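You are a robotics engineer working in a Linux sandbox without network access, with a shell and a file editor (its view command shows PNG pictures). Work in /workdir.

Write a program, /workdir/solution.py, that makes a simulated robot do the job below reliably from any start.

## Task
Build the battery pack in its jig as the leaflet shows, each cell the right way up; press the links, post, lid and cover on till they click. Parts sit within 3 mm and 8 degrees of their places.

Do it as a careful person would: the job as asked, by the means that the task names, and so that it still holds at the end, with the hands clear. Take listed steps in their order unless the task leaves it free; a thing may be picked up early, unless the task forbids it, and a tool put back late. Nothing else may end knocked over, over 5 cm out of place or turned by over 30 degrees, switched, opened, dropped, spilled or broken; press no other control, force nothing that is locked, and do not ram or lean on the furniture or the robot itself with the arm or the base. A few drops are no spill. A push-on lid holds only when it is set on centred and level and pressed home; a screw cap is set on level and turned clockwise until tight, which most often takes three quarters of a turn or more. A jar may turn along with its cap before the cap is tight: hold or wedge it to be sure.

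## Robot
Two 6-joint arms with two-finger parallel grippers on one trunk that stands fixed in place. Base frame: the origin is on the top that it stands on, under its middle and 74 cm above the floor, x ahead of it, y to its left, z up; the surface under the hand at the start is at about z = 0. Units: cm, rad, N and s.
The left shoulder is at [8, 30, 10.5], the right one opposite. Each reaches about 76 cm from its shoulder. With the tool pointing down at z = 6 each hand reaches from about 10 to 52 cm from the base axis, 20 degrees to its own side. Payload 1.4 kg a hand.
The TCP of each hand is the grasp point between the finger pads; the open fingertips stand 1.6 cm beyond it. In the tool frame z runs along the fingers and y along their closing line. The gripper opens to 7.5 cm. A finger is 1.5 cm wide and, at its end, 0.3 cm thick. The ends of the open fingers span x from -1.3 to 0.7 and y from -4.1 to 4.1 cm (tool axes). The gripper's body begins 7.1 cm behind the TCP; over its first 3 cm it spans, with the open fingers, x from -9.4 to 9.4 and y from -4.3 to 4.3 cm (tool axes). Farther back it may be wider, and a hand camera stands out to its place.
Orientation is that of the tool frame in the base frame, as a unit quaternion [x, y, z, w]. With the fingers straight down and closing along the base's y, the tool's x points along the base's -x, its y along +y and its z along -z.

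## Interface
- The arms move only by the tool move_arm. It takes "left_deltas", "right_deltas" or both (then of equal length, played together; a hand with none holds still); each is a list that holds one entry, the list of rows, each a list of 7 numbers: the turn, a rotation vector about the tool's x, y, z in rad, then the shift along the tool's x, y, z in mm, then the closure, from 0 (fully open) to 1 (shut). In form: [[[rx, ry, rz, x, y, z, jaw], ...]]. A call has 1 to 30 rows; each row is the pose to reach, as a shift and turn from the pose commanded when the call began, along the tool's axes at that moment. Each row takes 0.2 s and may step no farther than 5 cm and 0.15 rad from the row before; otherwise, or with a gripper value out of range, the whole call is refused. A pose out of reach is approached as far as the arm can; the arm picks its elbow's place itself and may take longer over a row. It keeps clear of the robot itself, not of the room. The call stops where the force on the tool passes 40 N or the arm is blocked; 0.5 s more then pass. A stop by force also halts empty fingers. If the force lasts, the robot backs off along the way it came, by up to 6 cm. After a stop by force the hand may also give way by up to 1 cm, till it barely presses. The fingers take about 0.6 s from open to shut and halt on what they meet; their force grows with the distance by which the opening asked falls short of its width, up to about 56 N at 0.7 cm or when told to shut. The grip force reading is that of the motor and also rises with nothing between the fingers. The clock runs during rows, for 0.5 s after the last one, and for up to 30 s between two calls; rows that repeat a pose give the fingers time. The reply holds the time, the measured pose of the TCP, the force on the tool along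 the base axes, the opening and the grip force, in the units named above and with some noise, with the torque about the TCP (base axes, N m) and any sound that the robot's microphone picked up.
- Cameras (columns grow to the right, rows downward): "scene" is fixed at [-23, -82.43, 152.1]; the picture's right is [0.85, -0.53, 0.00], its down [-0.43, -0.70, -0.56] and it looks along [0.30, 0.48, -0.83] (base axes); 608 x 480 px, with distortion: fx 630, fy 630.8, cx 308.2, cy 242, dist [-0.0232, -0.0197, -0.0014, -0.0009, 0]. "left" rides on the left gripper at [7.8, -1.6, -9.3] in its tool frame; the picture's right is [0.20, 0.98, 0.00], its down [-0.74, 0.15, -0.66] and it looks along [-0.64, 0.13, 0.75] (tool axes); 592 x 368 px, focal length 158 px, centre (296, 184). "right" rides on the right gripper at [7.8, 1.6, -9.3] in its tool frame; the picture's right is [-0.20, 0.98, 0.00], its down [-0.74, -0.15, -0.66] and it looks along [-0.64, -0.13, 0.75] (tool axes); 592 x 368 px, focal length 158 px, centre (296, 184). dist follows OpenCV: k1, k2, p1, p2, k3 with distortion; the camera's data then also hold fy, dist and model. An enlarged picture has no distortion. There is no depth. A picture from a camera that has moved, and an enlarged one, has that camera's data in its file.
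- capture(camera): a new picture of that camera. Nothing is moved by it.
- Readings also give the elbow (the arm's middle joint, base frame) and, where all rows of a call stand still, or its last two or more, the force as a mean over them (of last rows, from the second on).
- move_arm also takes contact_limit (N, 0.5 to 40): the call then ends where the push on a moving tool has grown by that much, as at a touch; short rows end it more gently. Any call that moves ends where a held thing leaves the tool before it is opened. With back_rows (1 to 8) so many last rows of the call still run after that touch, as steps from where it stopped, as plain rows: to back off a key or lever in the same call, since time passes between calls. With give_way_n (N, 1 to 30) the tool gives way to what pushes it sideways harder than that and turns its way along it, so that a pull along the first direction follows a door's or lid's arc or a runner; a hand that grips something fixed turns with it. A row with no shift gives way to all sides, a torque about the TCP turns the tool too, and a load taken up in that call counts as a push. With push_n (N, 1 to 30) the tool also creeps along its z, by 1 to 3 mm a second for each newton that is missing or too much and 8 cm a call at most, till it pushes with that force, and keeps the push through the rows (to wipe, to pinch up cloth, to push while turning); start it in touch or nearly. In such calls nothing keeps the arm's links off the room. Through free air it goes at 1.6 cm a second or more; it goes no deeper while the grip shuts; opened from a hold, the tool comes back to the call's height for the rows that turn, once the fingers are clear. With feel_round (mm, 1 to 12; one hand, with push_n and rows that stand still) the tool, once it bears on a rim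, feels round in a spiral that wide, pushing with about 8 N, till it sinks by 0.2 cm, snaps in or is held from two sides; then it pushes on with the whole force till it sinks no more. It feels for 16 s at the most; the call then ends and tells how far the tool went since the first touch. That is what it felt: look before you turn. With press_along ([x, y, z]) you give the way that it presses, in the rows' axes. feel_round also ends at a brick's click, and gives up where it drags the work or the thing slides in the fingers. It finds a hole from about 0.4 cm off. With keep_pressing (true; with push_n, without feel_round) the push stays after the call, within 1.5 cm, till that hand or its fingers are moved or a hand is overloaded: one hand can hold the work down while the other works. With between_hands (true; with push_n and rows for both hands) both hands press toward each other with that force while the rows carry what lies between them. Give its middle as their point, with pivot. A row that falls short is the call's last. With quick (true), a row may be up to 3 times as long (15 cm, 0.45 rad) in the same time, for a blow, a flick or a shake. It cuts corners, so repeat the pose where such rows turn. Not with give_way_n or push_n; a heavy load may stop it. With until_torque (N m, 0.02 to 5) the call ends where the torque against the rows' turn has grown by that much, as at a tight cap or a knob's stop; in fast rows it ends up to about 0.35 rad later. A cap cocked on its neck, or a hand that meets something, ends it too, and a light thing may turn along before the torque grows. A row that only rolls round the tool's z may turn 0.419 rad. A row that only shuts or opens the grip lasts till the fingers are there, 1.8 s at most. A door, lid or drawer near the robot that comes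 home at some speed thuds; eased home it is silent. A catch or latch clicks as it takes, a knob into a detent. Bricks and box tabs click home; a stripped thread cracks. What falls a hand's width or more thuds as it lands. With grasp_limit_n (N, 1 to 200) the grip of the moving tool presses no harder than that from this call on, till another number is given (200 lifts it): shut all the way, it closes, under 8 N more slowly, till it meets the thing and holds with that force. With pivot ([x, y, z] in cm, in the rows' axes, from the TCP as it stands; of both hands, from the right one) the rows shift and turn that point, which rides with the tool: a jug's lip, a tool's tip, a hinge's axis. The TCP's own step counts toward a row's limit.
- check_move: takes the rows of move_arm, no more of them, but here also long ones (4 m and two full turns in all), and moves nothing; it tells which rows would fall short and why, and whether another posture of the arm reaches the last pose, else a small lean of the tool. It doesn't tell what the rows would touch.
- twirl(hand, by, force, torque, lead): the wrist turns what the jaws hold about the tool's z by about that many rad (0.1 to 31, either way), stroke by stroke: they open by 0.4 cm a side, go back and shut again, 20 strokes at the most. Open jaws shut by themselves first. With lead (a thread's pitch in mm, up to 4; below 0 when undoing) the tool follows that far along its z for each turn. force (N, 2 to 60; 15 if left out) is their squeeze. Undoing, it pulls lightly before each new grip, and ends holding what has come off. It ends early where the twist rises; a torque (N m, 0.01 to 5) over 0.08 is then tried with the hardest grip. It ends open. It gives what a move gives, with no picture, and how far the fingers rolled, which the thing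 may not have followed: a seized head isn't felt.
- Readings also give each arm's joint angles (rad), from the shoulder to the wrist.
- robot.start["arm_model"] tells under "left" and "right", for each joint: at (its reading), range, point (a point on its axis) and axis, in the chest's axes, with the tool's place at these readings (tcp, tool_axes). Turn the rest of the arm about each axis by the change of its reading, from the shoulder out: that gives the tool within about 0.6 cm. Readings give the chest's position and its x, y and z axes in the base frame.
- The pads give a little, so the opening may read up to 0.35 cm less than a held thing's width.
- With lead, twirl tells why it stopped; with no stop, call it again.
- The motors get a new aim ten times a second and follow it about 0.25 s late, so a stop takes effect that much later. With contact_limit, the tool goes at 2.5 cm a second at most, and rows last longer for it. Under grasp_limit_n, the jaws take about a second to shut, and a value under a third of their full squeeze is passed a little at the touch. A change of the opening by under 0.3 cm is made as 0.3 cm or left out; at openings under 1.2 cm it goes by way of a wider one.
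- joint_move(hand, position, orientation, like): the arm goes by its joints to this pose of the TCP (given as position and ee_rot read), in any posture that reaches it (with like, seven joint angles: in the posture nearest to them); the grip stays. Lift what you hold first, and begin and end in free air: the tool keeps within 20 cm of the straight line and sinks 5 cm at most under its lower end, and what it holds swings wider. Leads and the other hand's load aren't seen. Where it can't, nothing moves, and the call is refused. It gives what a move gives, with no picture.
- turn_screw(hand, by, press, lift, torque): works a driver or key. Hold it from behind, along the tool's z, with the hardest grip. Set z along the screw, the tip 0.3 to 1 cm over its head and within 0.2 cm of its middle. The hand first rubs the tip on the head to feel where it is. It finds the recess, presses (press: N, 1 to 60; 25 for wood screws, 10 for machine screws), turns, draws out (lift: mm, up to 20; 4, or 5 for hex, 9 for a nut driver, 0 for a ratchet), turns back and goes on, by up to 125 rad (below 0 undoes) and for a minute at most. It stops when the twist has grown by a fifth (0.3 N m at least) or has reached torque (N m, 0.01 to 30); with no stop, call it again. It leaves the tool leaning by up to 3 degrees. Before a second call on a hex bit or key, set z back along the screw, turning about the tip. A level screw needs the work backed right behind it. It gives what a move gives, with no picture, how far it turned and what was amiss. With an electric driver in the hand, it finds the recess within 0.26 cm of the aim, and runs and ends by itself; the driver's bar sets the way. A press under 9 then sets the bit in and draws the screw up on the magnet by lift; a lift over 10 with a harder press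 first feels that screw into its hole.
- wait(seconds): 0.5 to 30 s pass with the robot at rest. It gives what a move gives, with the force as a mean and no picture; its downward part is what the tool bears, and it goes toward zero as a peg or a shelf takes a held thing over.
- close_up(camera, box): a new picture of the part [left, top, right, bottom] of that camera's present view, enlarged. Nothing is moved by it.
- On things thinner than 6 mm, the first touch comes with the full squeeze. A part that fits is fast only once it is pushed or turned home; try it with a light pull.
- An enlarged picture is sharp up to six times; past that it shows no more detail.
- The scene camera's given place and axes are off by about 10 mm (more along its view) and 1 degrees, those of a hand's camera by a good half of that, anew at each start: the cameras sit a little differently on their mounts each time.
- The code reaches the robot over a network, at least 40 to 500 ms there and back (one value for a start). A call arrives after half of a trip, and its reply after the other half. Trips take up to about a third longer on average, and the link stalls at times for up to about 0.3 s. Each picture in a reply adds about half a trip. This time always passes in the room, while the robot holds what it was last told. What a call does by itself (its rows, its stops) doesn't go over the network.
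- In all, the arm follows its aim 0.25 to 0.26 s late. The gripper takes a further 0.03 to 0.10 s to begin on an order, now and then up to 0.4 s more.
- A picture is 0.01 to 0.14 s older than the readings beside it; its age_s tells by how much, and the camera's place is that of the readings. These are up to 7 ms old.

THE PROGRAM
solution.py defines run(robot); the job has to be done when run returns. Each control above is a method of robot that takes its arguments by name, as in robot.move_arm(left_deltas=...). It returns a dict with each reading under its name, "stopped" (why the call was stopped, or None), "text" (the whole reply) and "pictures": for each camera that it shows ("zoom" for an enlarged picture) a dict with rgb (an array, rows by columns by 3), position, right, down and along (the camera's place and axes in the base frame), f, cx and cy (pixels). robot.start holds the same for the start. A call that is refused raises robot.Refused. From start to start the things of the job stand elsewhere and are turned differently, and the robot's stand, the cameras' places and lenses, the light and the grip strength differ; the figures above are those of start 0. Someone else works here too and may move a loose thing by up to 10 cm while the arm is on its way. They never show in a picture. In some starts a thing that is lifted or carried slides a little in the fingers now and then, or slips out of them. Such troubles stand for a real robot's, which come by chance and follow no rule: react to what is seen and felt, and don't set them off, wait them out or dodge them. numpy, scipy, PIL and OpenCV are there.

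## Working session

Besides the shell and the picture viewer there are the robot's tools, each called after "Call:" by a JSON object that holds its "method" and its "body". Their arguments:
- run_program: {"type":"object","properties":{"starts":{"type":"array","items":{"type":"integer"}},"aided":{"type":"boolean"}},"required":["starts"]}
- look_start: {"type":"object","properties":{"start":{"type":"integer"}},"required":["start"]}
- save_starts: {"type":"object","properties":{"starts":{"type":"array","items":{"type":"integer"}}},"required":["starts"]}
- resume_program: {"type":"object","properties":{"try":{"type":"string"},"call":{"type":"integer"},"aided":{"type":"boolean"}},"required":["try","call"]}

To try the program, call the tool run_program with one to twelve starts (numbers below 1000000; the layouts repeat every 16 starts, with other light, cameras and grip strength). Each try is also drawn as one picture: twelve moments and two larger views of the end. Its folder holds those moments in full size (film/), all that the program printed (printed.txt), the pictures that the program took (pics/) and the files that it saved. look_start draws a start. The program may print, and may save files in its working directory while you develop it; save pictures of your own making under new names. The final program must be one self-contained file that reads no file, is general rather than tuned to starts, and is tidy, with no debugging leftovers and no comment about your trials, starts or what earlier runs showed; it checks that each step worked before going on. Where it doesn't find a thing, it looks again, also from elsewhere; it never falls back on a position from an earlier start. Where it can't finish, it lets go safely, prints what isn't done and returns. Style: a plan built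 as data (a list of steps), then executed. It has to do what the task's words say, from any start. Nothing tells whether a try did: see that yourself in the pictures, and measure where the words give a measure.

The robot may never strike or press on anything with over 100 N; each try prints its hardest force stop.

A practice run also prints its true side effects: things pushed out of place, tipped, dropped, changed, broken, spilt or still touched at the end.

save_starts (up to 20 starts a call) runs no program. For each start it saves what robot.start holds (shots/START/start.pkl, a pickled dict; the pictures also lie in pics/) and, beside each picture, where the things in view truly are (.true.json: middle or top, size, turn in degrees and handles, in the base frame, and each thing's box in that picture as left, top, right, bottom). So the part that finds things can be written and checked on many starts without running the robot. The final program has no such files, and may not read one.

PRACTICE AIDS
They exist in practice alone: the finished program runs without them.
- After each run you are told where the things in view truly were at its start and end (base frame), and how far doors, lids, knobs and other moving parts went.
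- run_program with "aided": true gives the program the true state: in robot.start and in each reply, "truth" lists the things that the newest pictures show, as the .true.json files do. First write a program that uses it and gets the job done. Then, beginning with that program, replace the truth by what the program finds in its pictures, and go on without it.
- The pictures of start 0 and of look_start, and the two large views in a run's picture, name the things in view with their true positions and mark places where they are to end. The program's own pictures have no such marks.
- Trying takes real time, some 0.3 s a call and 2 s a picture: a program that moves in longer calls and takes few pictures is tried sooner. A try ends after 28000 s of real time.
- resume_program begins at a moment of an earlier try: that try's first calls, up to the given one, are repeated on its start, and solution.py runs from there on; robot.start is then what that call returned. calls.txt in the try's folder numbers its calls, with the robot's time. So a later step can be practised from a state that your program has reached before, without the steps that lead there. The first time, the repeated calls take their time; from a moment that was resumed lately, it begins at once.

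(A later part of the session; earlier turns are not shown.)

View /workdir/tmp/g0.png

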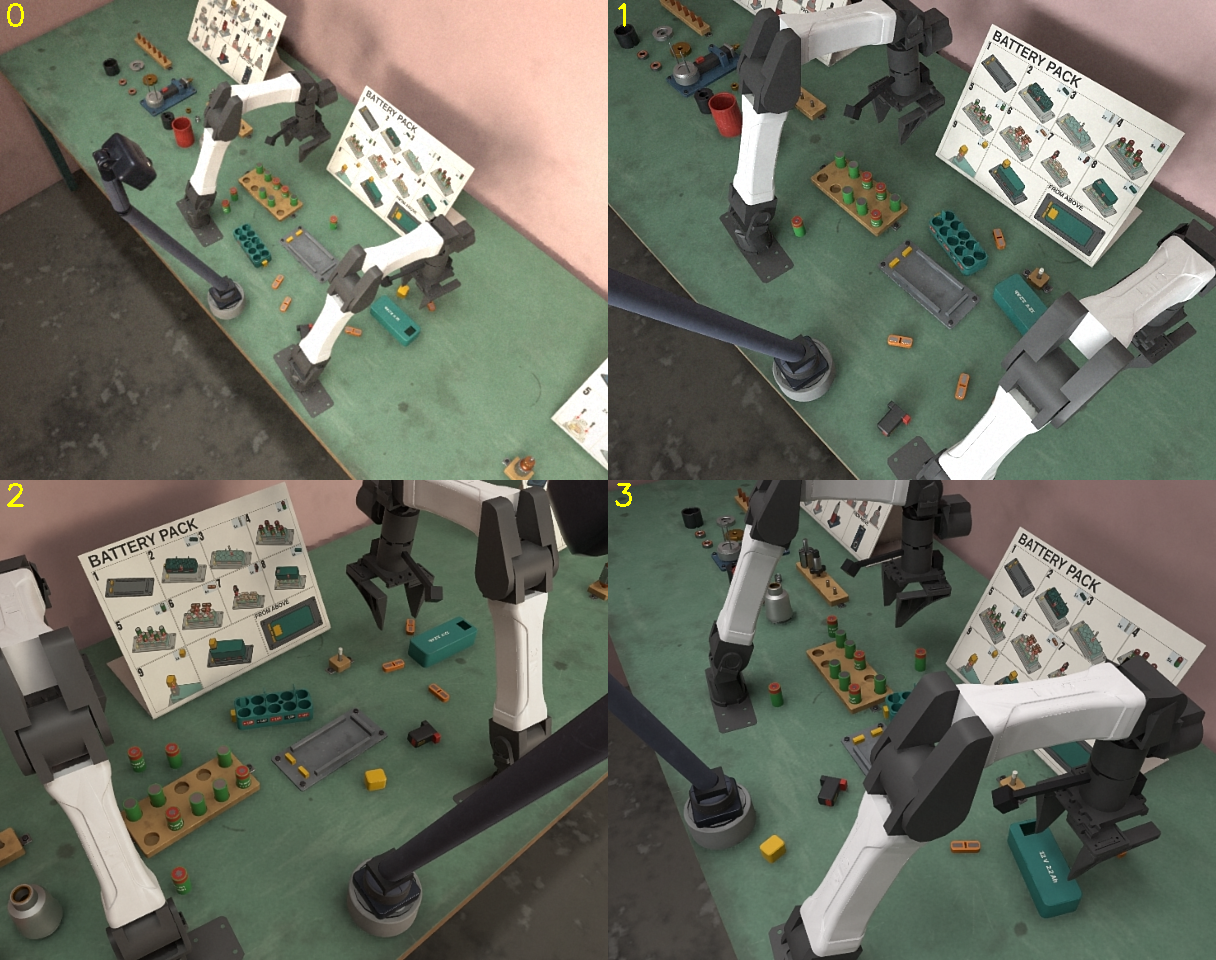

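View /workdir/tmp/g1.png

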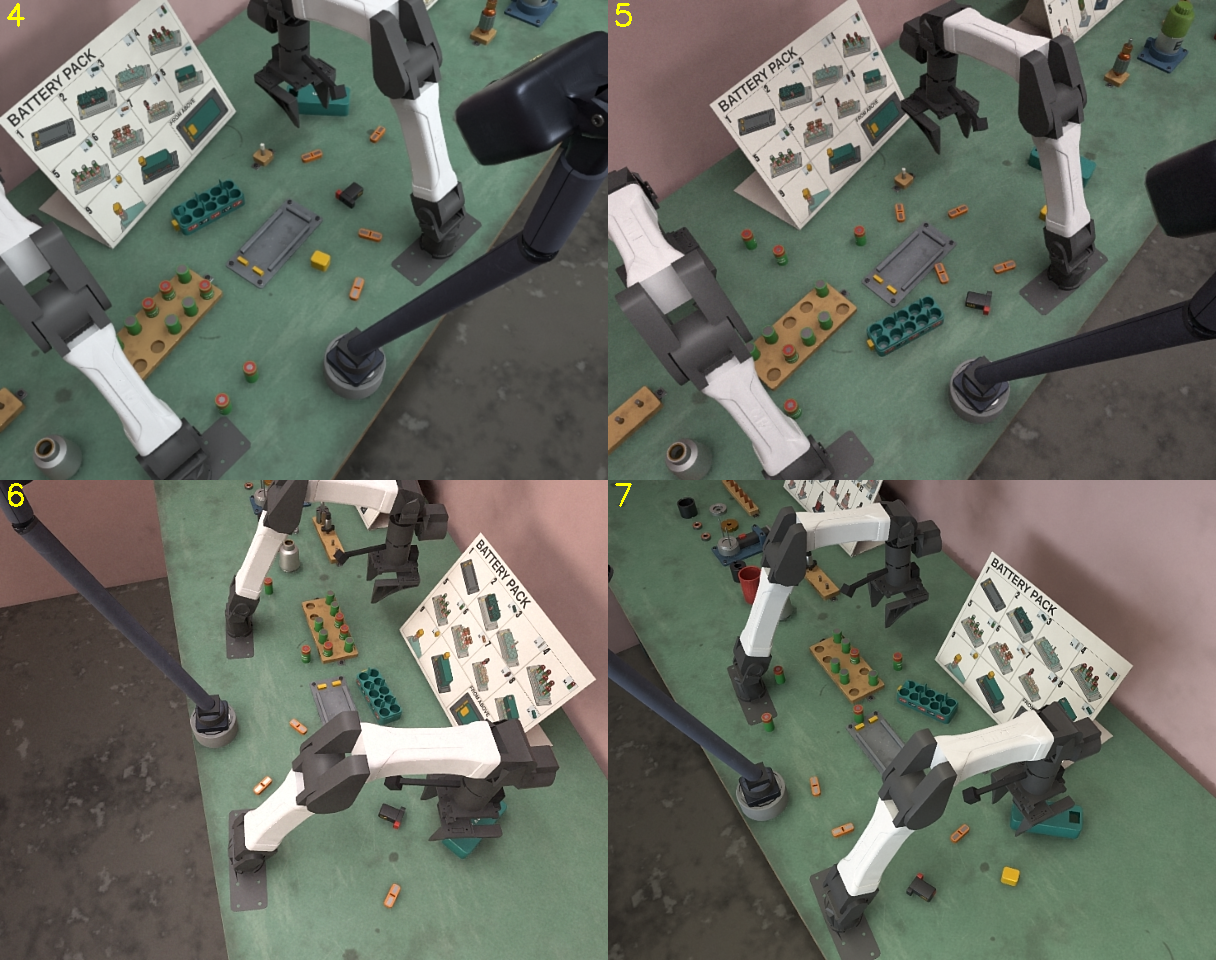

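View /workdir/tmp/g2.png

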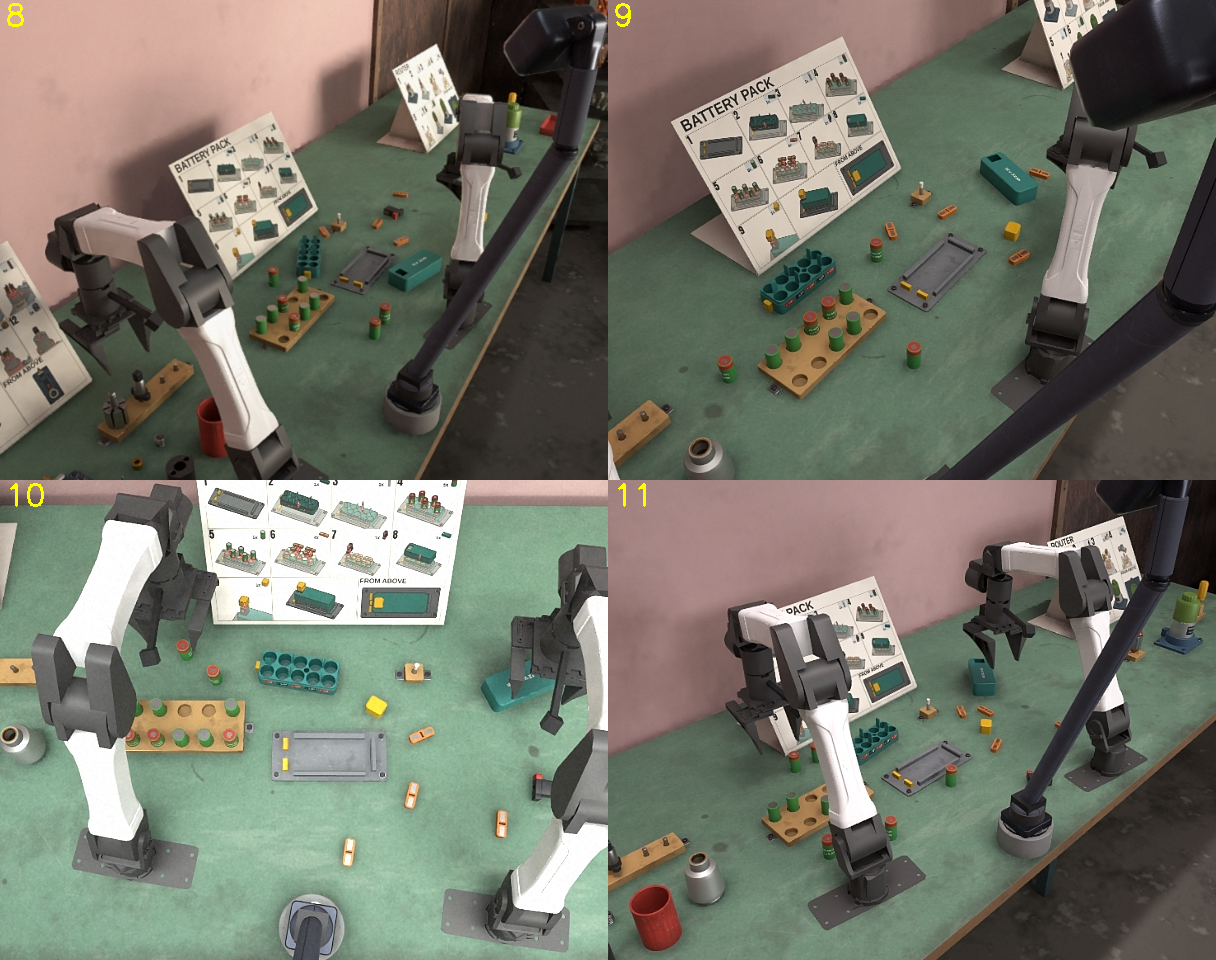

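View /workdir/tmp/g3.png

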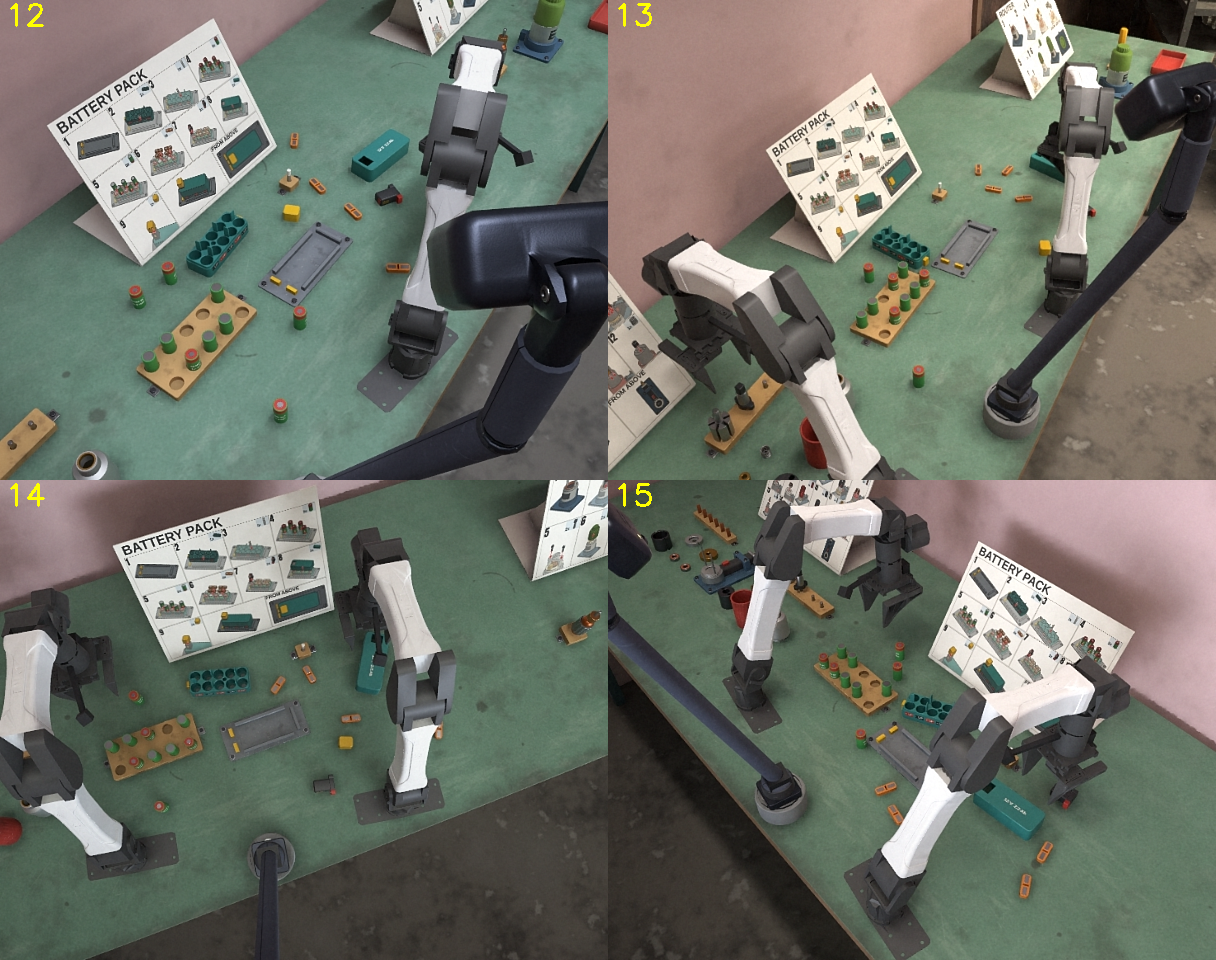

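```bash
cd /workdir; cat > solution.py <<'EOF'
def run(robot):
    for box in ([370,20,580,270],[370,30,470,130],[440,70,540,170],[480,110,580,210],[330,90,430,190],[380,130,480,230],[320,130,420,230],[420,170,520,270],
                [310,200,390,280],[270,230,380,340],[260,380,320,440],[410,255,460,305],[270,320,320,365],[200,150,300,240]):
        r = robot.close_up(camera="scene", box=box)
        print(box, r["text"], {k:v for k,v in r["pictures"]["zoom"].items() if k!="rgb"}, r["pictures"]["zoom"]["rgb"].shape)
EOF
python3 - <<'EOF'
import json
for i in range(16):
    t=json.load(open(f'/workdir/shots/{i}/pics/000_scene.true.json'))
    print(i)
    for th in t['things']:
        if 'cell' not in th['name']: print('   ',th)
EOF
```

```text
0
    {'name': 'pack base', 'centre': [14.8, 12.1, 2.7], 'size': [14.7, 5.6, 5.4], 'yaw': 91.0, 'tilt': 0, 'foot_top_z': [0.0, 5.4], 'box': [233, 223, 272, 268]}
    {'name': 'heat sensor', 'centre': [45.2, -10.9, 2.4], 'size': [0.8, 0.8, 4.2], 'yaw': -81.0, 'tilt': 0, 'foot_top_z': [0.3, 4.5]}
1
    {'name': 'pack base', 'centre': [38.0, 5.0, 2.7], 'size': [14.7, 5.6, 5.4], 'yaw': -95.0, 'tilt': 0, 'foot_top_z': [0.0, 5.4], 'box': [321, 210, 381, 276]}
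    {'name': 'heat sensor', 'centre': [45.2, -10.9, 2.4], 'size': [0.8, 0.8, 4.2], 'yaw': -81.0, 'tilt': 0, 'foot_top_z': [0.3, 4.5], 'box': [428, 268, 436, 279]}
    {'name': 'terminal post', 'centre': [7.0, -15.8, 1.0], 'size': [2.0, 4.4, 4.6], 'yaw': 11.0, 'tilt': 90, 'foot_top_z': [0.0, 2.0], 'box': [269, 400, 302, 437]}
    {'name': 'pack lid', 'centre': [38.3, -15.0, 1.8], 'size': [14.1, 5.8, 3.6], 'yaw': 86.0, 'tilt': 0, 'foot_top_z': [0.0, 3.6], 'box': [385, 273, 440, 336]}
2
    {'name': 'pack base', 'centre': [40.1, -3.2, 2.7], 'size': [14.7, 5.6, 5.4], 'yaw': -109.0, 'tilt': 0, 'foot_top_z': [0.0, 5.4], 'box': [231, 204, 313, 249]}
    {'name': 'heat sensor', 'centre': [45.2, -20.9, 2.4], 'size': [0.8, 0.8, 4.2], 'yaw': -81.0, 'tilt': 0, 'foot_top_z': [0.3, 4.5], 'box': [338, 168, 343, 182]}
    {'name': 'terminal post', 'centre': [21.8, -23.4, 1.0], 'size': [2.0, 4.4, 4.6], 'yaw': -90.0, 'tilt': 90, 'foot_top_z': [0.0, 2.0], 'box': [407, 239, 441, 268]}
3
    {'name': 'pack base', 'centre': [38.9, 12.5, 2.7], 'size': [14.7, 5.6, 5.4], 'yaw': -7.0, 'tilt': 0, 'foot_top_z': [0.0, 5.4], 'box': [275, 203, 308, 242]}
    {'name': 'heat sensor', 'centre': [45.2, -10.9, 2.4], 'size': [0.8, 0.8, 4.2], 'yaw': -81.0, 'tilt': 0, 'foot_top_z': [0.3, 4.5], 'box': [402, 291, 410, 306]}
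    {'name': 'terminal post', 'centre': [17.1, -0.8, 1.0], 'size': [2.0, 4.4, 4.6], 'yaw': 54.0, 'tilt': 90, 'foot_top_z': [0.0, 2.0], 'box': [209, 295, 240, 326]}
    {'name': 'pack lid', 'centre': [41.6, -26.2, 1.8], 'size': [14.1, 5.8, 3.6], 'yaw': -98.0, 'tilt': 0, 'foot_top_z': [0.0, 3.6], 'box': [399, 338, 475, 438]}
4
    {'name': 'pack base', 'centre': [42.7, -3.8, 2.7], 'size': [14.7, 5.6, 5.4], 'yaw': -99.0, 'tilt': 0, 'foot_top_z': [0.0, 5.4], 'box': [170, 178, 245, 235]}
    {'name': 'heat sensor', 'centre': [45.2, -20.9, 2.4], 'size': [0.8, 0.8, 4.2], 'yaw': -81.0, 'tilt': 0, 'foot_top_z': [0.3, 4.5], 'box': [260, 144, 265, 156]}
5
    {'name': 'pack base', 'centre': [17.6, 1.8, 2.7], 'size': [14.7, 5.6, 5.4], 'yaw': -100.0, 'tilt': 0, 'foot_top_z': [0.0, 5.4], 'box': [258, 295, 337, 357]}
    {'name': 'heat sensor', 'centre': [45.2, -20.9, 2.4], 'size': [0.8, 0.8, 4.2], 'yaw': -81.0, 'tilt': 0, 'foot_top_z': [0.3, 4.5], 'box': [294, 168, 297, 179]}
6
    {'name': 'pack base', 'centre': [37.8, 4.7, 2.7], 'size': [14.7, 5.6, 5.4], 'yaw': -74.0, 'tilt': 0, 'foot_top_z': [0.0, 5.4], 'box': [356, 187, 402, 245]}
    {'name': 'heat sensor', 'centre': [45.2, -10.9, 2.4], 'size': [0.8, 0.8, 4.2], 'yaw': -81.0, 'tilt': 0, 'foot_top_z': [0.3, 4.5]}
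    {'name': 'terminal post', 'centre': [35.4, -24.5, 1.0], 'size': [2.0, 4.4, 4.6], 'yaw': -31.0, 'tilt': 90, 'foot_top_z': [0.0, 2.0], 'box': [378, 324, 405, 349]}
7
    {'name': 'pack base', 'centre': [41.9, 8.7, 2.7], 'size': [14.7, 5.6, 5.4], 'yaw': -55.0, 'tilt': 0, 'foot_top_z': [0.0, 5.4], 'box': [289, 200, 350, 244]}
    {'name': 'heat sensor', 'centre': [45.2, -10.9, 2.4], 'size': [0.8, 0.8, 4.2], 'yaw': -81.0, 'tilt': 0, 'foot_top_z': [0.3, 4.5]}
8
    {'name': 'pack base', 'centre': [45.5, -27.3, 2.7], 'size': [14.7, 5.6, 5.4], 'yaw': -54.0, 'tilt': 0, 'foot_top_z': [0.0, 5.4], 'box': [296, 235, 321, 279]}
    {'name': 'heat sensor', 'centre': [50.2, -45.9, 2.4], 'size': [0.8, 0.8, 4.2], 'yaw': -81.0, 'tilt': 0, 'foot_top_z': [0.3, 4.5], 'box': [337, 213, 340, 224]}
9
    {'name': 'pack base', 'centre': [47.2, -12.4, 2.7], 'size': [14.7, 5.6, 5.4], 'yaw': -82.0, 'tilt': 0, 'foot_top_z': [0.0, 5.4], 'box': [151, 248, 228, 315]}
    {'name': 'heat sensor', 'centre': [50.2, -45.9, 2.4], 'size': [0.8, 0.8, 4.2], 'yaw': -81.0, 'tilt': 0, 'foot_top_z': [0.3, 4.5], 'box': [311, 182, 315, 196]}
10
    {'name': 'pack base', 'centre': [41.9, 9.4, 2.7], 'size': [14.7, 5.6, 5.4], 'yaw': -91.0, 'tilt': 0, 'foot_top_z': [0.0, 5.4], 'box': [255, 170, 340, 216]}
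    {'name': 'heat sensor', 'centre': [45.2, -10.9, 2.4], 'size': [0.8, 0.8, 4.2], 'yaw': -81.0, 'tilt': 0, 'foot_top_z': [0.3, 4.5], 'box': [412, 183, 420, 194]}
11
    {'name': 'pack base', 'centre': [41.2, 8.2, 2.7], 'size': [14.7, 5.6, 5.4], 'yaw': -74.0, 'tilt': 0, 'foot_top_z': [0.0, 5.4], 'box': [244, 238, 291, 286]}
    {'name': 'heat sensor', 'centre': [45.2, -10.9, 2.4], 'size': [0.8, 0.8, 4.2], 'yaw': -81.0, 'tilt': 0, 'foot_top_z': [0.3, 4.5], 'box': [318, 218, 322, 230]}
    {'name': 'terminal post', 'centre': [10.5, -14.3, 1.0], 'size': [2.0, 4.4, 4.6], 'yaw': 61.0, 'tilt': 90, 'foot_top_z': [0.0, 2.0], 'box': [418, 291, 445, 306]}
12
    {'name': 'pack base', 'centre': [47.8, -24.6, 2.7], 'size': [14.7, 5.6, 5.4], 'yaw': 105.0, 'tilt': 0, 'foot_top_z': [0.0, 5.4], 'box': [186, 210, 249, 278]}
    {'name': 'heat sensor', 'centre': [50.2, -45.9, 2.4], 'size': [0.8, 0.8, 4.2], 'yaw': -81.0, 'tilt': 0, 'foot_top_z': [0.3, 4.5], 'box': [287, 168, 291, 182]}
13
    {'name': 'pack base', 'centre': [44.0, -22.7, 2.7], 'size': [14.7, 5.6, 5.4], 'yaw': 2.0, 'tilt': 0, 'foot_top_z': [0.0, 5.4], 'box': [264, 225, 322, 269]}
    {'name': 'heat sensor', 'centre': [50.2, -45.9, 2.4], 'size': [0.8, 0.8, 4.2], 'yaw': -81.0, 'tilt': 0, 'foot_top_z': [0.3, 4.5], 'box': [330, 182, 333, 193]}
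14
    {'name': 'pack base', 'centre': [41.3, 5.1, 2.7], 'size': [14.7, 5.6, 5.4], 'yaw': -95.0, 'tilt': 0, 'foot_top_z': [0.0, 5.4], 'box': [187, 187, 251, 217]}
    {'name': 'heat sensor', 'centre': [45.2, -15.9, 2.4], 'size': [0.8, 0.8, 4.2], 'yaw': -81.0, 'tilt': 0, 'foot_top_z': [0.3, 4.5], 'box': [302, 164, 305, 172]}
15
    {'name': 'pack base', 'centre': [38.7, 3.4, 2.7], 'size': [14.7, 5.6, 5.4], 'yaw': -55.0, 'tilt': 0, 'foot_top_z': [0.0, 5.4], 'box': [293, 213, 347, 249]}
    {'name': 'heat sensor', 'centre': [45.2, -15.9, 2.4], 'size': [0.8, 0.8, 4.2], 'yaw': -81.0, 'tilt': 0, 'foot_top_z': [0.3, 4.5]}
```

Call:
{"method": "run_program", "body": {"starts": [1], "aided": true}}

```text
start 1: the program ran to its end; ended at 6 s after 14 calls; force stops 0; side effects: none; picture: runs/002_start1/film.png
truly, at the start (base frame, cm): pack base middle [38.0, 5.0, 2.7], turned -95.0 degrees; green cell middle [26.4, 26.6, 2.5], turned -81.0 degrees; green cell middle [14.3, 26.4, 2.2], turned 175.0 degrees; green cell middle [27.1, 22.4, 2.5], turned -81.0 degrees; green cell middle [27.7, 18.3, 2.5], turned -81.0 degrees; green cell middle [30.5, 35.7, 2.5], turned -81.0 degrees; green cell middle [31.8, 27.4, 2.5], turned -81.0 degrees; green cell middle [31.2, 31.6, 2.5], turned -84.0 degrees; green cell middle [32.4, 23.3, 2.5], turned -81.0 degrees; green cell middle [33.1, 19.1, 2.5], turned -81.0 degrees; heat sensor middle [45.2, -10.9, 2.4], turned -81.0 degrees; cell link middle [16.5, -5.1, 0.5], turned 133.0 degrees; cell link middle [20.1, -18.3, 0.5], turned 36.0 degrees; cell link middle [45.6, 0.7, 0.5], turned -116.0 degrees; terminal post middle [7.0, -15.8, 1.0], turned 11.0 degrees; pack lid middle [38.3, -15.0, 1.8],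 turned 86.0 degrees
truly, at the end (base frame, cm): pack base middle [38.0, 5.0, 2.7], turned -95.0 degrees; green cell middle [26.4, 26.6, 2.5], turned -81.0 degrees; green cell middle [14.3, 26.4, 2.2], turned 175.0 degrees; green cell middle [27.1, 22.4, 2.5], turned -81.0 degrees; green cell middle [27.7, 18.3, 2.5], turned -81.0 degrees; green cell middle [30.5, 35.7, 2.5], turned -81.0 degrees; green cell middle [31.8, 27.4, 2.5], turned -81.0 degrees; green cell middle [31.2, 31.6, 2.5], turned -84.0 degrees; green cell middle [32.4, 23.3, 2.5], turned -81.0 degrees; green cell middle [33.1, 19.1, 2.5], turned -81.0 degrees; heat sensor middle [45.2, -10.9, 2.4], turned -81.0 degrees; cell link middle [16.5, -5.1, 0.5], turned 133.0 degrees; cell link middle [20.1, -18.3, 0.5], turned 36.0 degrees; cell link middle [45.6, 0.7, 0.5], turned -116.0 degrees; terminal post middle [7.0, -15.8, 1.0], turned 11.0 degrees; pack lid middle [38.3, -15.0, 1.8], turned 86.0 degrees
; it has an f, cx and cy of its own {'position': array([ -5.22, -36.38,  91.95]), 'right': array([ 0.7937, -0.6084,  0.    ]), 'down': array([-0.5152, -0.6721, -0.5319]), 'along': array([ 0.3236,  0.4222, -0.8468]), 'f': 2597.2, 'cx': 6.9, 'cy': 537.3, 'age_s': 0.127} (480, 608, 3)
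[420, 170, 520, 270] 4.78 times; it has an f, cx and cy of its own {'position': array([ -5.22, -36.38,  91.95]), 'right': array([ 0.7937, -0.6084,  0.    ]), 'down': array([-0.5152, -0.6721, -0.5319]), 'along': array([ 0.3236,  0.4222, -0.8468]), 'f': 2588.7, 'cx': -472.7, 'cy': 344.9, 'age_s': 0.119} (480, 608, 3)
[310, 200, 390, 280] 6.00 times; it has an f, cx and cy of its own {'position': array([ -5.22, -36.38,  91.95]), 'right': array([ 0.7937, -0.6084,  0.    ]), 'down': array([-0.5152, -0.6721, -0.5319]), 'along': array([ 0.3236,  0.4222, -0.8468]), 'f': 3248.6, 'cx': 52.8, 'cy': 251.6, 'age_s': 0.111} (480, 608, 3)
[270, 230, 380, 340] 4.36 times; it has an f, cx and cy of its own {'position': array([ -5.22, -36.38,  91.95]), 'right': array([ 0.7937, -0.6084,  0.    ]), 'down': array([-0.5152, -0.6721, -0.5319]), 'along': array([ 0.3236,  0.4222, -0.8468]), 'f': 2359.7, 'cx': 230.3, 'cy': 52.1, 'age_s': 0.126} (480, 608, 3)
[260, 380, 320, 440] 7.92 times; it has an f, cx and cy of its own {'position': array([ -5.22, -36.38,  91.95]), 'right': array([ 0.7937, -0.6084,  0.    ]), 'down': array([-0.5152, -0.6721, -0.5319]), 'along': array([ 0.3236,  0.4222, -0.8468]), 'f': 4288.6, 'cx': 448.5, 'cy': -1094.8, 'age_s': 0.128} (480, 608, 3)
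[410, 255, 460, 305] 9.56 times; it has an f, cx and cy of its own {'position': array([ -5.22, -36.38,  91.95]), 'right': array([ 0.7937, -0.6084,  0.    ]), 'down': array([-0.5152, -0.6721, -0.5319]), 'along': array([ 0.3236,  0.4222, -0.8468]), 'f': 5177.4, 'cx': -911.9, 'cy': -124.8, 'age_s': 0.109} (480, 608, 3)
[270, 320, 320, 365] 10.63 times; it has an f, cx and cy of its own {'position': array([ -5.22, -36.38,  91.95]), 'right': array([ 0.7937, -0.6084,  0.    ]), 'down': array([-0.5152, -0.6721, -0.5319]), 'along': array([ 0.3236,  0.4222, -0.8468]), 'f': 5754.7, 'cx': 443.9, 'cy': -829.4, 'age_s': 0.134} (480, 608, 3)
[200, 150, 300, 240] 5.34 times; it has an f, cx and cy of its own {'position': array([ -5.22, -36.38,  91.95]), 'right': array([ 0.7937, -0.6084,  0.    ]), 'down': array([-0.5152, -0.6721, -0.5319]), 'along': array([ 0.3236,  0.4222, -0.8468]), 'f': 2890.6, 'cx': 614.6, 'cy': 490.5, 'age_s': 0.126} (480, 608, 3)
```

```bash
cd /workdir; ls runs runs/002_start1 runs/002_start1/*; cat runs/002_start1/calls.txt; cat > tools.py <<'EOF'
import cv2, numpy as np, glob, sys
def montage(files, out, cols=2, scale=1.0, label=True):
    ims=[]
    for f in files:
        im=cv2.imread(f) if isinstance(f,str) else f.copy()
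        if scale!=1: im=cv2.resize(im,None,fx=scale,fy=scale,interpolation=cv2.INTER_AREA if scale<1 else cv2.INTER_CUBIC)
        if label and isinstance(f,str): cv2.putText(im,f.split('/')[-1][:-4],(3,14),0,0.45,(0,255,255),1)
        ims.append(im)
    h=max(i.shape[0] for i in ims); w=max(i.shape[1] for i in ims)
    rows=(len(ims)+cols-1)//cols
    M=np.zeros((rows*h,cols*w,3),np.uint8)
    for k,im in enumerate(ims):
        M[k//cols*h:k//cols*h+im.shape[0],k%cols*w:k%cols*w+im.shape[1]]=im
    cv2.imwrite(out,M)
if __name__=="__main__":
    montage(sys.argv[4:],sys.argv[1],int(sys.argv[2]),float(sys.argv[3]))
EOF
f=(runs/002_start1/pics/*zoom*.png); python3 tools.py tmp/a.png 2 1 ${f[@]:1:4}; python3 tools.py tmp/b.png 2 1 ${f[@]:5:3} ${f[0]}; python3 tools.py tmp/c.png 3 1 ${f[@]:8:6}
```

```text
runs/002_start1/calls.txt
runs/002_start1/film.png
runs/002_start1/printed.txt
runs/002_start1/solution.py

runs:
002_start1

runs/002_start1:
calls.txt
film
film.png
pics
printed.txt
solution.py

runs/002_start1/film:
00_0s.png
01_0s.png
02_0s.png
03_5s.png
04_5s.png
05_5s.png
06_5s.png
07_5s.png
08_5s.png
09_6s.png
10_6s.png
11_6s.png

runs/002_start1/pics:
000_left.json
000_left.png
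000_right.json
000_right.png
000_scene.json
000_scene.png
001_zoom.json
001_zoom.png
002_zoom.json
002_zoom.png
003_zoom.json
003_zoom.png
004_zoom.json
004_zoom.png
005_zoom.json
005_zoom.png
006_zoom.json
006_zoom.png
007_zoom.json
007_zoom.png
008_zoom.json
008_zoom.png
009_zoom.json
009_zoom.png
010_zoom.json
010_zoom.png
011_zoom.json
011_zoom.png
012_zoom.json
012_zoom.png
013_zoom.json
013_zoom.png
015_zoom.json
015_zoom.png
1 0.2 s close_up
2 0.6 s close_up
3 1.0 s close_up
4 1.5 s close_up
5 1.8 s close_up
6 2.3 s close_up
7 2.7 s close_up
8 3.1 s close_up
9 3.5 s close_up
10 3.9 s close_up
11 4.2 s close_up
12 4.6 s close_up
13 5.0 s close_up
14 5.4 s close_up
```

View /workdir/tmp/a.png

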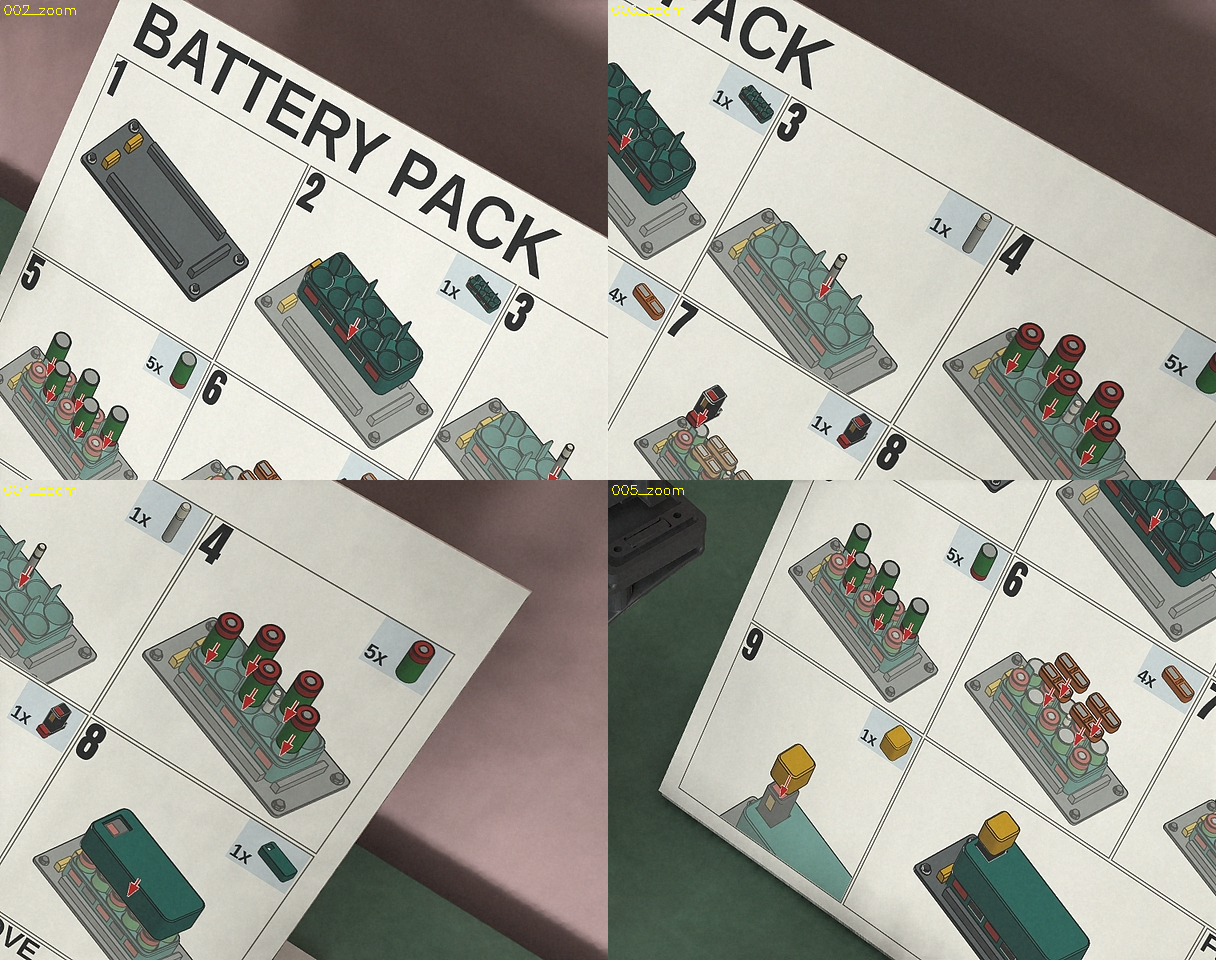

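View /workdir/tmp/b.png

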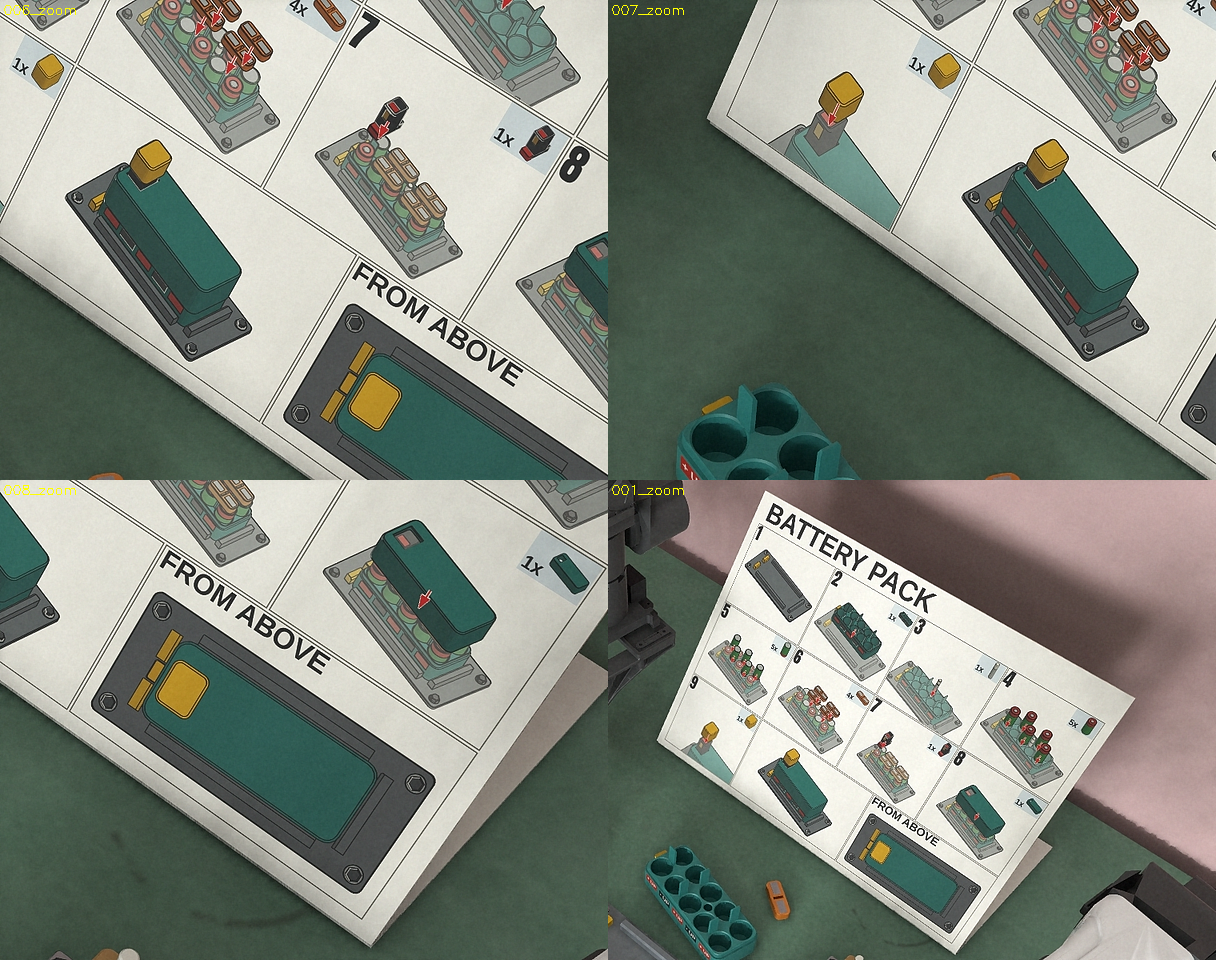

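View /workdir/tmp/c.png

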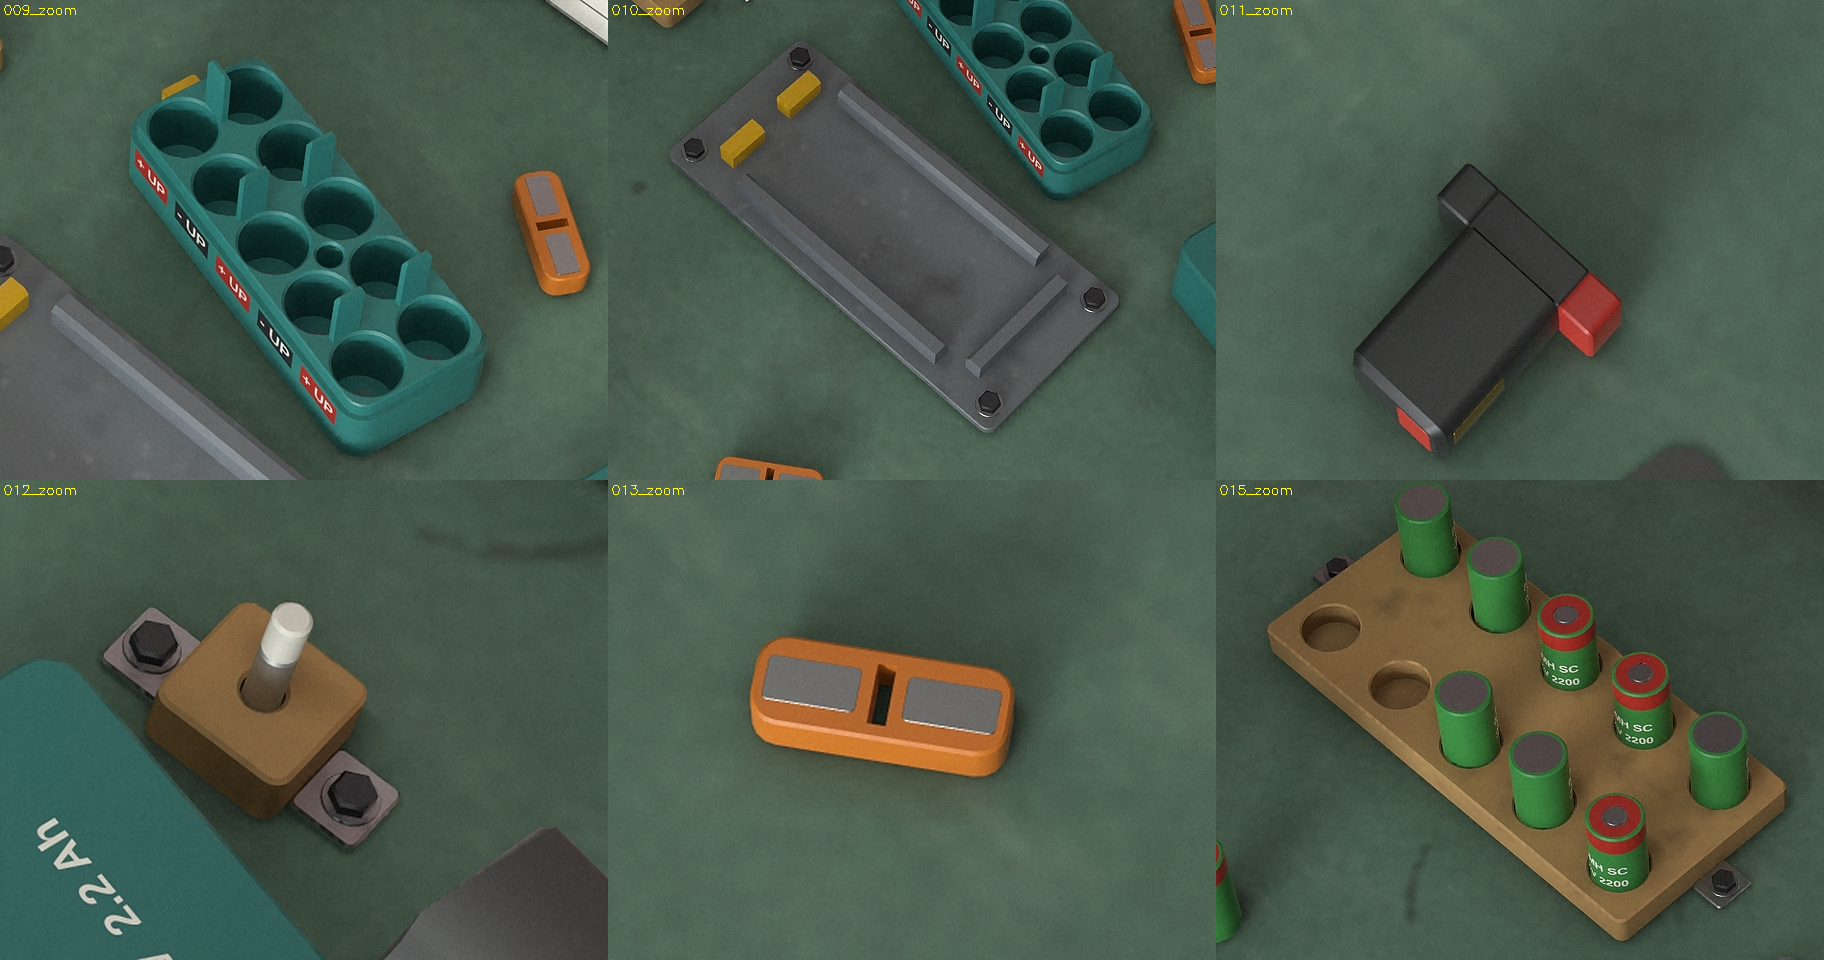

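```bash
cd /workdir; cat > solution.py <<'EOF'
import time, os, sys, numpy as np, pickle
from scipy.spatial.transform import Rotation as Rot
def run(robot):
    print(os.getcwd(), [k for k in robot.start], robot.start["truth"] if "truth" in robot.start else None)
    def show(tag, r, t0):
        print(tag, "real %.2f"%(time.time()-t0), "t", r["t"], r["stopped"], r["left_position"], r["left_ee_rot"], r["left_ft_force"], r["left_finger_gap"], list(r["pictures"]))
    t0=time.time(); r = robot.move_arm(left_deltas=[[[0,0,0,0,0,0,0]]]); show("hold", r, t0); print(r["text"]); print([k for k in r])
    for k in range(8):
        t0=time.time(); r = robot.move_arm(left_deltas=[[[0,0,0,1,0,0,0]]]); show("x+1mm", r, t0)
    for k in range(8):
        t0=time.time(); r = robot.move_arm(left_deltas=[[[0,0,0,0,-1,0,0]]]); show("y-1mm", r, t0)
    for k in range(8):
        t0=time.time(); r = robot.move_arm(left_deltas=[[[0,0,0,0,0,1,0]]]); show("z+1mm", r, t0)
    t0=time.time(); r = robot.wait(seconds=1); show("wait", r, t0)
    t0=time.time(); r = robot.joint_move(hand="left", position=[30,15,12], orientation=[0,1,0,0]); show("jm", r, t0); print(r["text"])
    t0=time.time(); r = robot.wait(seconds=1); show("wait", r, t0)
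    t0=time.time(); r = robot.move_arm(left_deltas=[[[0,0,0,0,0,0,0]]]); show("hold", r, t0)
    t0=time.time(); r = robot.capture(camera="left"); print(time.time()-t0, r["text"], [k for k in r])
    t0=time.time(); r = robot.close_up(camera="left", box=[148,92,444,276]); print(time.time()-t0, r["text"], [k for k in r],{k:v for k,v in r["pictures"]["zoom"].items() if k!="rgb"})
    t0=time.time(); r = robot.close_up(camera="left", box=[148,0,444,276]); print(time.time()-t0, r["text"], [k for k in r],{k:v for k,v in r["pictures"]["zoom"].items() if k!="rgb"})
    t0=time.time(); r = robot.check_move(left_deltas=[[[0,0,0,-200,-200,0,0]]]); print(time.time()-t0, r["text"], [k for k in r])
    pickle.dump({"a":1}, open("test.pkl","wb"))
EOF
```

```text
(no output)
```

Call:
{"method": "run_program", "body": {"starts": [1], "aided": true}}

```text
start 1: the program ran to its end; ended at 32 s after 33 calls; force stops 0; side effects: none; picture: runs/003_start1/film.png
truly, at the start (base frame, cm): pack base middle [38.0, 5.0, 2.7], turned -95.0 degrees; green cell middle [26.4, 26.6, 2.5], turned -81.0 degrees; green cell middle [14.3, 26.4, 2.2], turned 175.0 degrees; green cell middle [27.1, 22.4, 2.5], turned -81.0 degrees; green cell middle [27.7, 18.3, 2.5], turned -81.0 degrees; green cell middle [30.5, 35.7, 2.5], turned -81.0 degrees; green cell middle [31.8, 27.4, 2.5], turned -81.0 degrees; green cell middle [31.2, 31.6, 2.5], turned -84.0 degrees; green cell middle [32.4, 23.3, 2.5], turned -81.0 degrees; green cell middle [33.1, 19.1, 2.5], turned -81.0 degrees; heat sensor middle [45.2, -10.9, 2.4], turned -81.0 degrees; cell link middle [16.5, -5.1, 0.5], turned 133.0 degrees; cell link middle [20.1, -18.3, 0.5], turned 36.0 degrees; cell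 link middle [45.6, 0.7, 0.5], turned -116.0 degrees; terminal post middle [7.0, -15.8, 1.0], turned 11.0 degrees; pack lid middle [38.3, -15.0, 1.8], turned 86.0 degrees
truly, at the end (base frame, cm): pack base middle [38.0, 5.0, 2.7], turned -95.0 degrees; green cell middle [26.4, 26.6, 2.5], turned -81.0 degrees; green cell middle [14.3, 26.4, 2.2], turned 175.0 degrees; green cell middle [27.1, 22.4, 2.5], turned -81.0 degrees; green cell middle [27.7, 18.3, 2.5], turned -81.0 degrees; green cell middle [30.5, 35.7, 2.5], turned -81.0 degrees; green cell middle [31.8, 27.4, 2.5], turned -81.0 degrees; green cell middle [31.2, 31.6, 2.5], turned -84.0 degrees; green cell middle [32.4, 23.3, 2.5], turned -81.0 degrees; green cell middle [33.1, 19.1, 2.5], turned -81.0 degrees; heat sensor middle [45.2, -10.9, 2.4], turned -81.0 degrees; cell link middle [16.5, -5.1, 0.5], turned 133.0 degrees; cell link middle [20.1, -18.3, 0.5], turned 36.0 degrees; cell link middle [45.6, 0.7, 0.5], turned -116.0 degrees; terminal post middle [7.0, -15.8, 1.0], turned 11.0 degrees; pack lid middle [38.3, -15.0, 1.8], turned 86.0 degrees
7.49 []
z+1mm real 0.55 t 22.5 None [39.1, 28.86, 11.38] [0.0, 1.0, -0.003, -0.008] [0.9, 0.1, 0.1] 7.49 []
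z+1mm real 0.55 t 23.5 None [39.07, 28.85, 11.2] [0.0, 1.0, -0.003, -0.009] [2.7, -0.8, 1.3] 7.49 []
z+1mm real 1.18 t 24.5 None [39.08, 28.89, 11.15] [0.0, 1.0, -0.003, -0.009] [1.8, 0.7, -0.1] 7.49 []
wait real 0.87 t 26.2 None [39.07, 28.89, 11.15] [0.0, 1.0, -0.003, -0.009] [1.1, 1.0, 0.3] 7.49 []
jm real 1.13 t 27.5 None [30.34, 14.82, 11.93] [0.003, 1.0, -0.004, -0.002] [2.7, -0.4, 0.3] 7.49 []
t: 27.5
left_position: [30.34, 14.82, 11.93]
left_ee_rot: [0.003, 1.0, -0.004, -0.002]
left_ft_force: [2.7, -0.4, 0.3]
left_torque: [-0.06, -0.03, -0.04]
left_finger_gap: 7.49
left_grip_force: 0.1
left_joint angles: [0.482, 0.202, 0.0, 1.627, 1.314, 1.562, 0.478]
left_elbow: [12.5, 26.61, 36.4]
right_position: [39.7, -29.67, 12.06]
right_ee_rot: [-0.008, 1.0, 0.003, -0.015]
right_ft_force: [1.2, -0.2, 0.6]
right_torque: [0.01, 0.01, 0.01]
right_finger_gap: 7.49
right_grip_force: 0.1
right_joint angles: [0.007, 0.457, 0.0, 1.285, 1.431, 1.564, -0.009]
right_elbow: [19.72, -29.88, 34.2]
chest position: [-0.0, 0.0, 10.51]
chest axes: [[1.0, 0.0, 0.0], [0.0, 1.0, 0.0], [0.0, 0.0, 1.0]]
wait real 0.93 t 29.3 None [30.24, 14.8, 11.9] [0.002, 1.0, -0.004, -0.003] [2.4, -1.1, 0.7] 7.49 []
hold real 1.11 t 30.2 None [30.23, 14.8, 11.9] [0.002, 1.0, -0.004, -0.003] [1.9, -1.3, 0.0] 7.49 []
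0.7177574634552002 taken ['stopped', 'text', 'taken', 'truth', 'pictures']
0.7071118354797363 2.00 times; it has an f, cx and cy of its own ['stopped', 'text', '2.00 times; it has an f, cx and cy of its own', 'truth', 'pictures'] {'position': array([22.53, 13.2 , 21.21]), 'right': array([-0.1993,  0.9799, -0.0056]), 'down': array([0.7424, 0.1547, 0.6518]), 'along': array([ 0.6396,  0.1258, -0.7583]), 'f': 316.2, 'cx': 296.0, 'cy': 184.0, 'age_s': 0.132}
0.751478910446167 1.33 times; it has an f, cx and cy of its own ['stopped', 'text', '1.33 times; it has an f, cx and cy of its own', 'truth', 'pictures'] {'position': array([22.52, 13.2 , 21.21]), 'right': array([-0.1993,  0.9799, -0.0056]), 'down': array([0.7424, 0.1546, 0.6518]), 'along': array([ 0.6396,  0.1259, -0.7584]), 'f': 210.8, 'cx': 296.0, 'cy': 245.3, 'age_s': 0.123}
0.3275933265686035 left hand would fall short: row 1 (row 1: joint 4 at its end (1 is at the shoulder); short by 16.5 cm and 0.0 rad; no clear posture reaches the last pose from here) ['stopped', 'text', 'left hand would fall short', 'truth', 'pictures']
```

Call:
{"method": "look_start", "body": {"start": 10}}

```text
t: 0.0
left_position: [39.77, 29.63, 11.93]
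left_ee_rot: [-0.001, 1.0, -0.003, -0.005]
left_ft_force: [0.1, 0.1, -0.2]
left_torque: [0.0, 0.02, 0.01]
left_finger_gap: 7.51
left_grip_force: 0.0
left_joint angles: [0.007, 0.442, 0.0, 1.309, 1.403, 1.566, 0.009]
left_elbow: [19.3, 29.92, 34.41]
right_position: [39.54, -29.65, 12.37]
right_ee_rot: [0.002, 1.0, 0.003, -0.017]
right_ft_force: [0.1, 0.5, 0.7]
right_torque: [-0.05, 0.03, 0.0]
right_finger_gap: 7.51
right_grip_force: 0.0
right_joint angles: [0.007, 0.457, 0.0, 1.272, 1.447, 1.566, 0.01]
right_elbow: [19.7, -29.9, 34.2]
chest position: [-0.01, 0.01, 10.5]
chest axes: [[1.0, 0.0, 0.0], [0.0, 1.0, 0.0], [0.0, 0.0, 1.0]]
pictures: runs/004_start10/pics/000_scene.png, runs/004_start10/pics/000_right.png, runs/004_start10/pics/000_left.png
```

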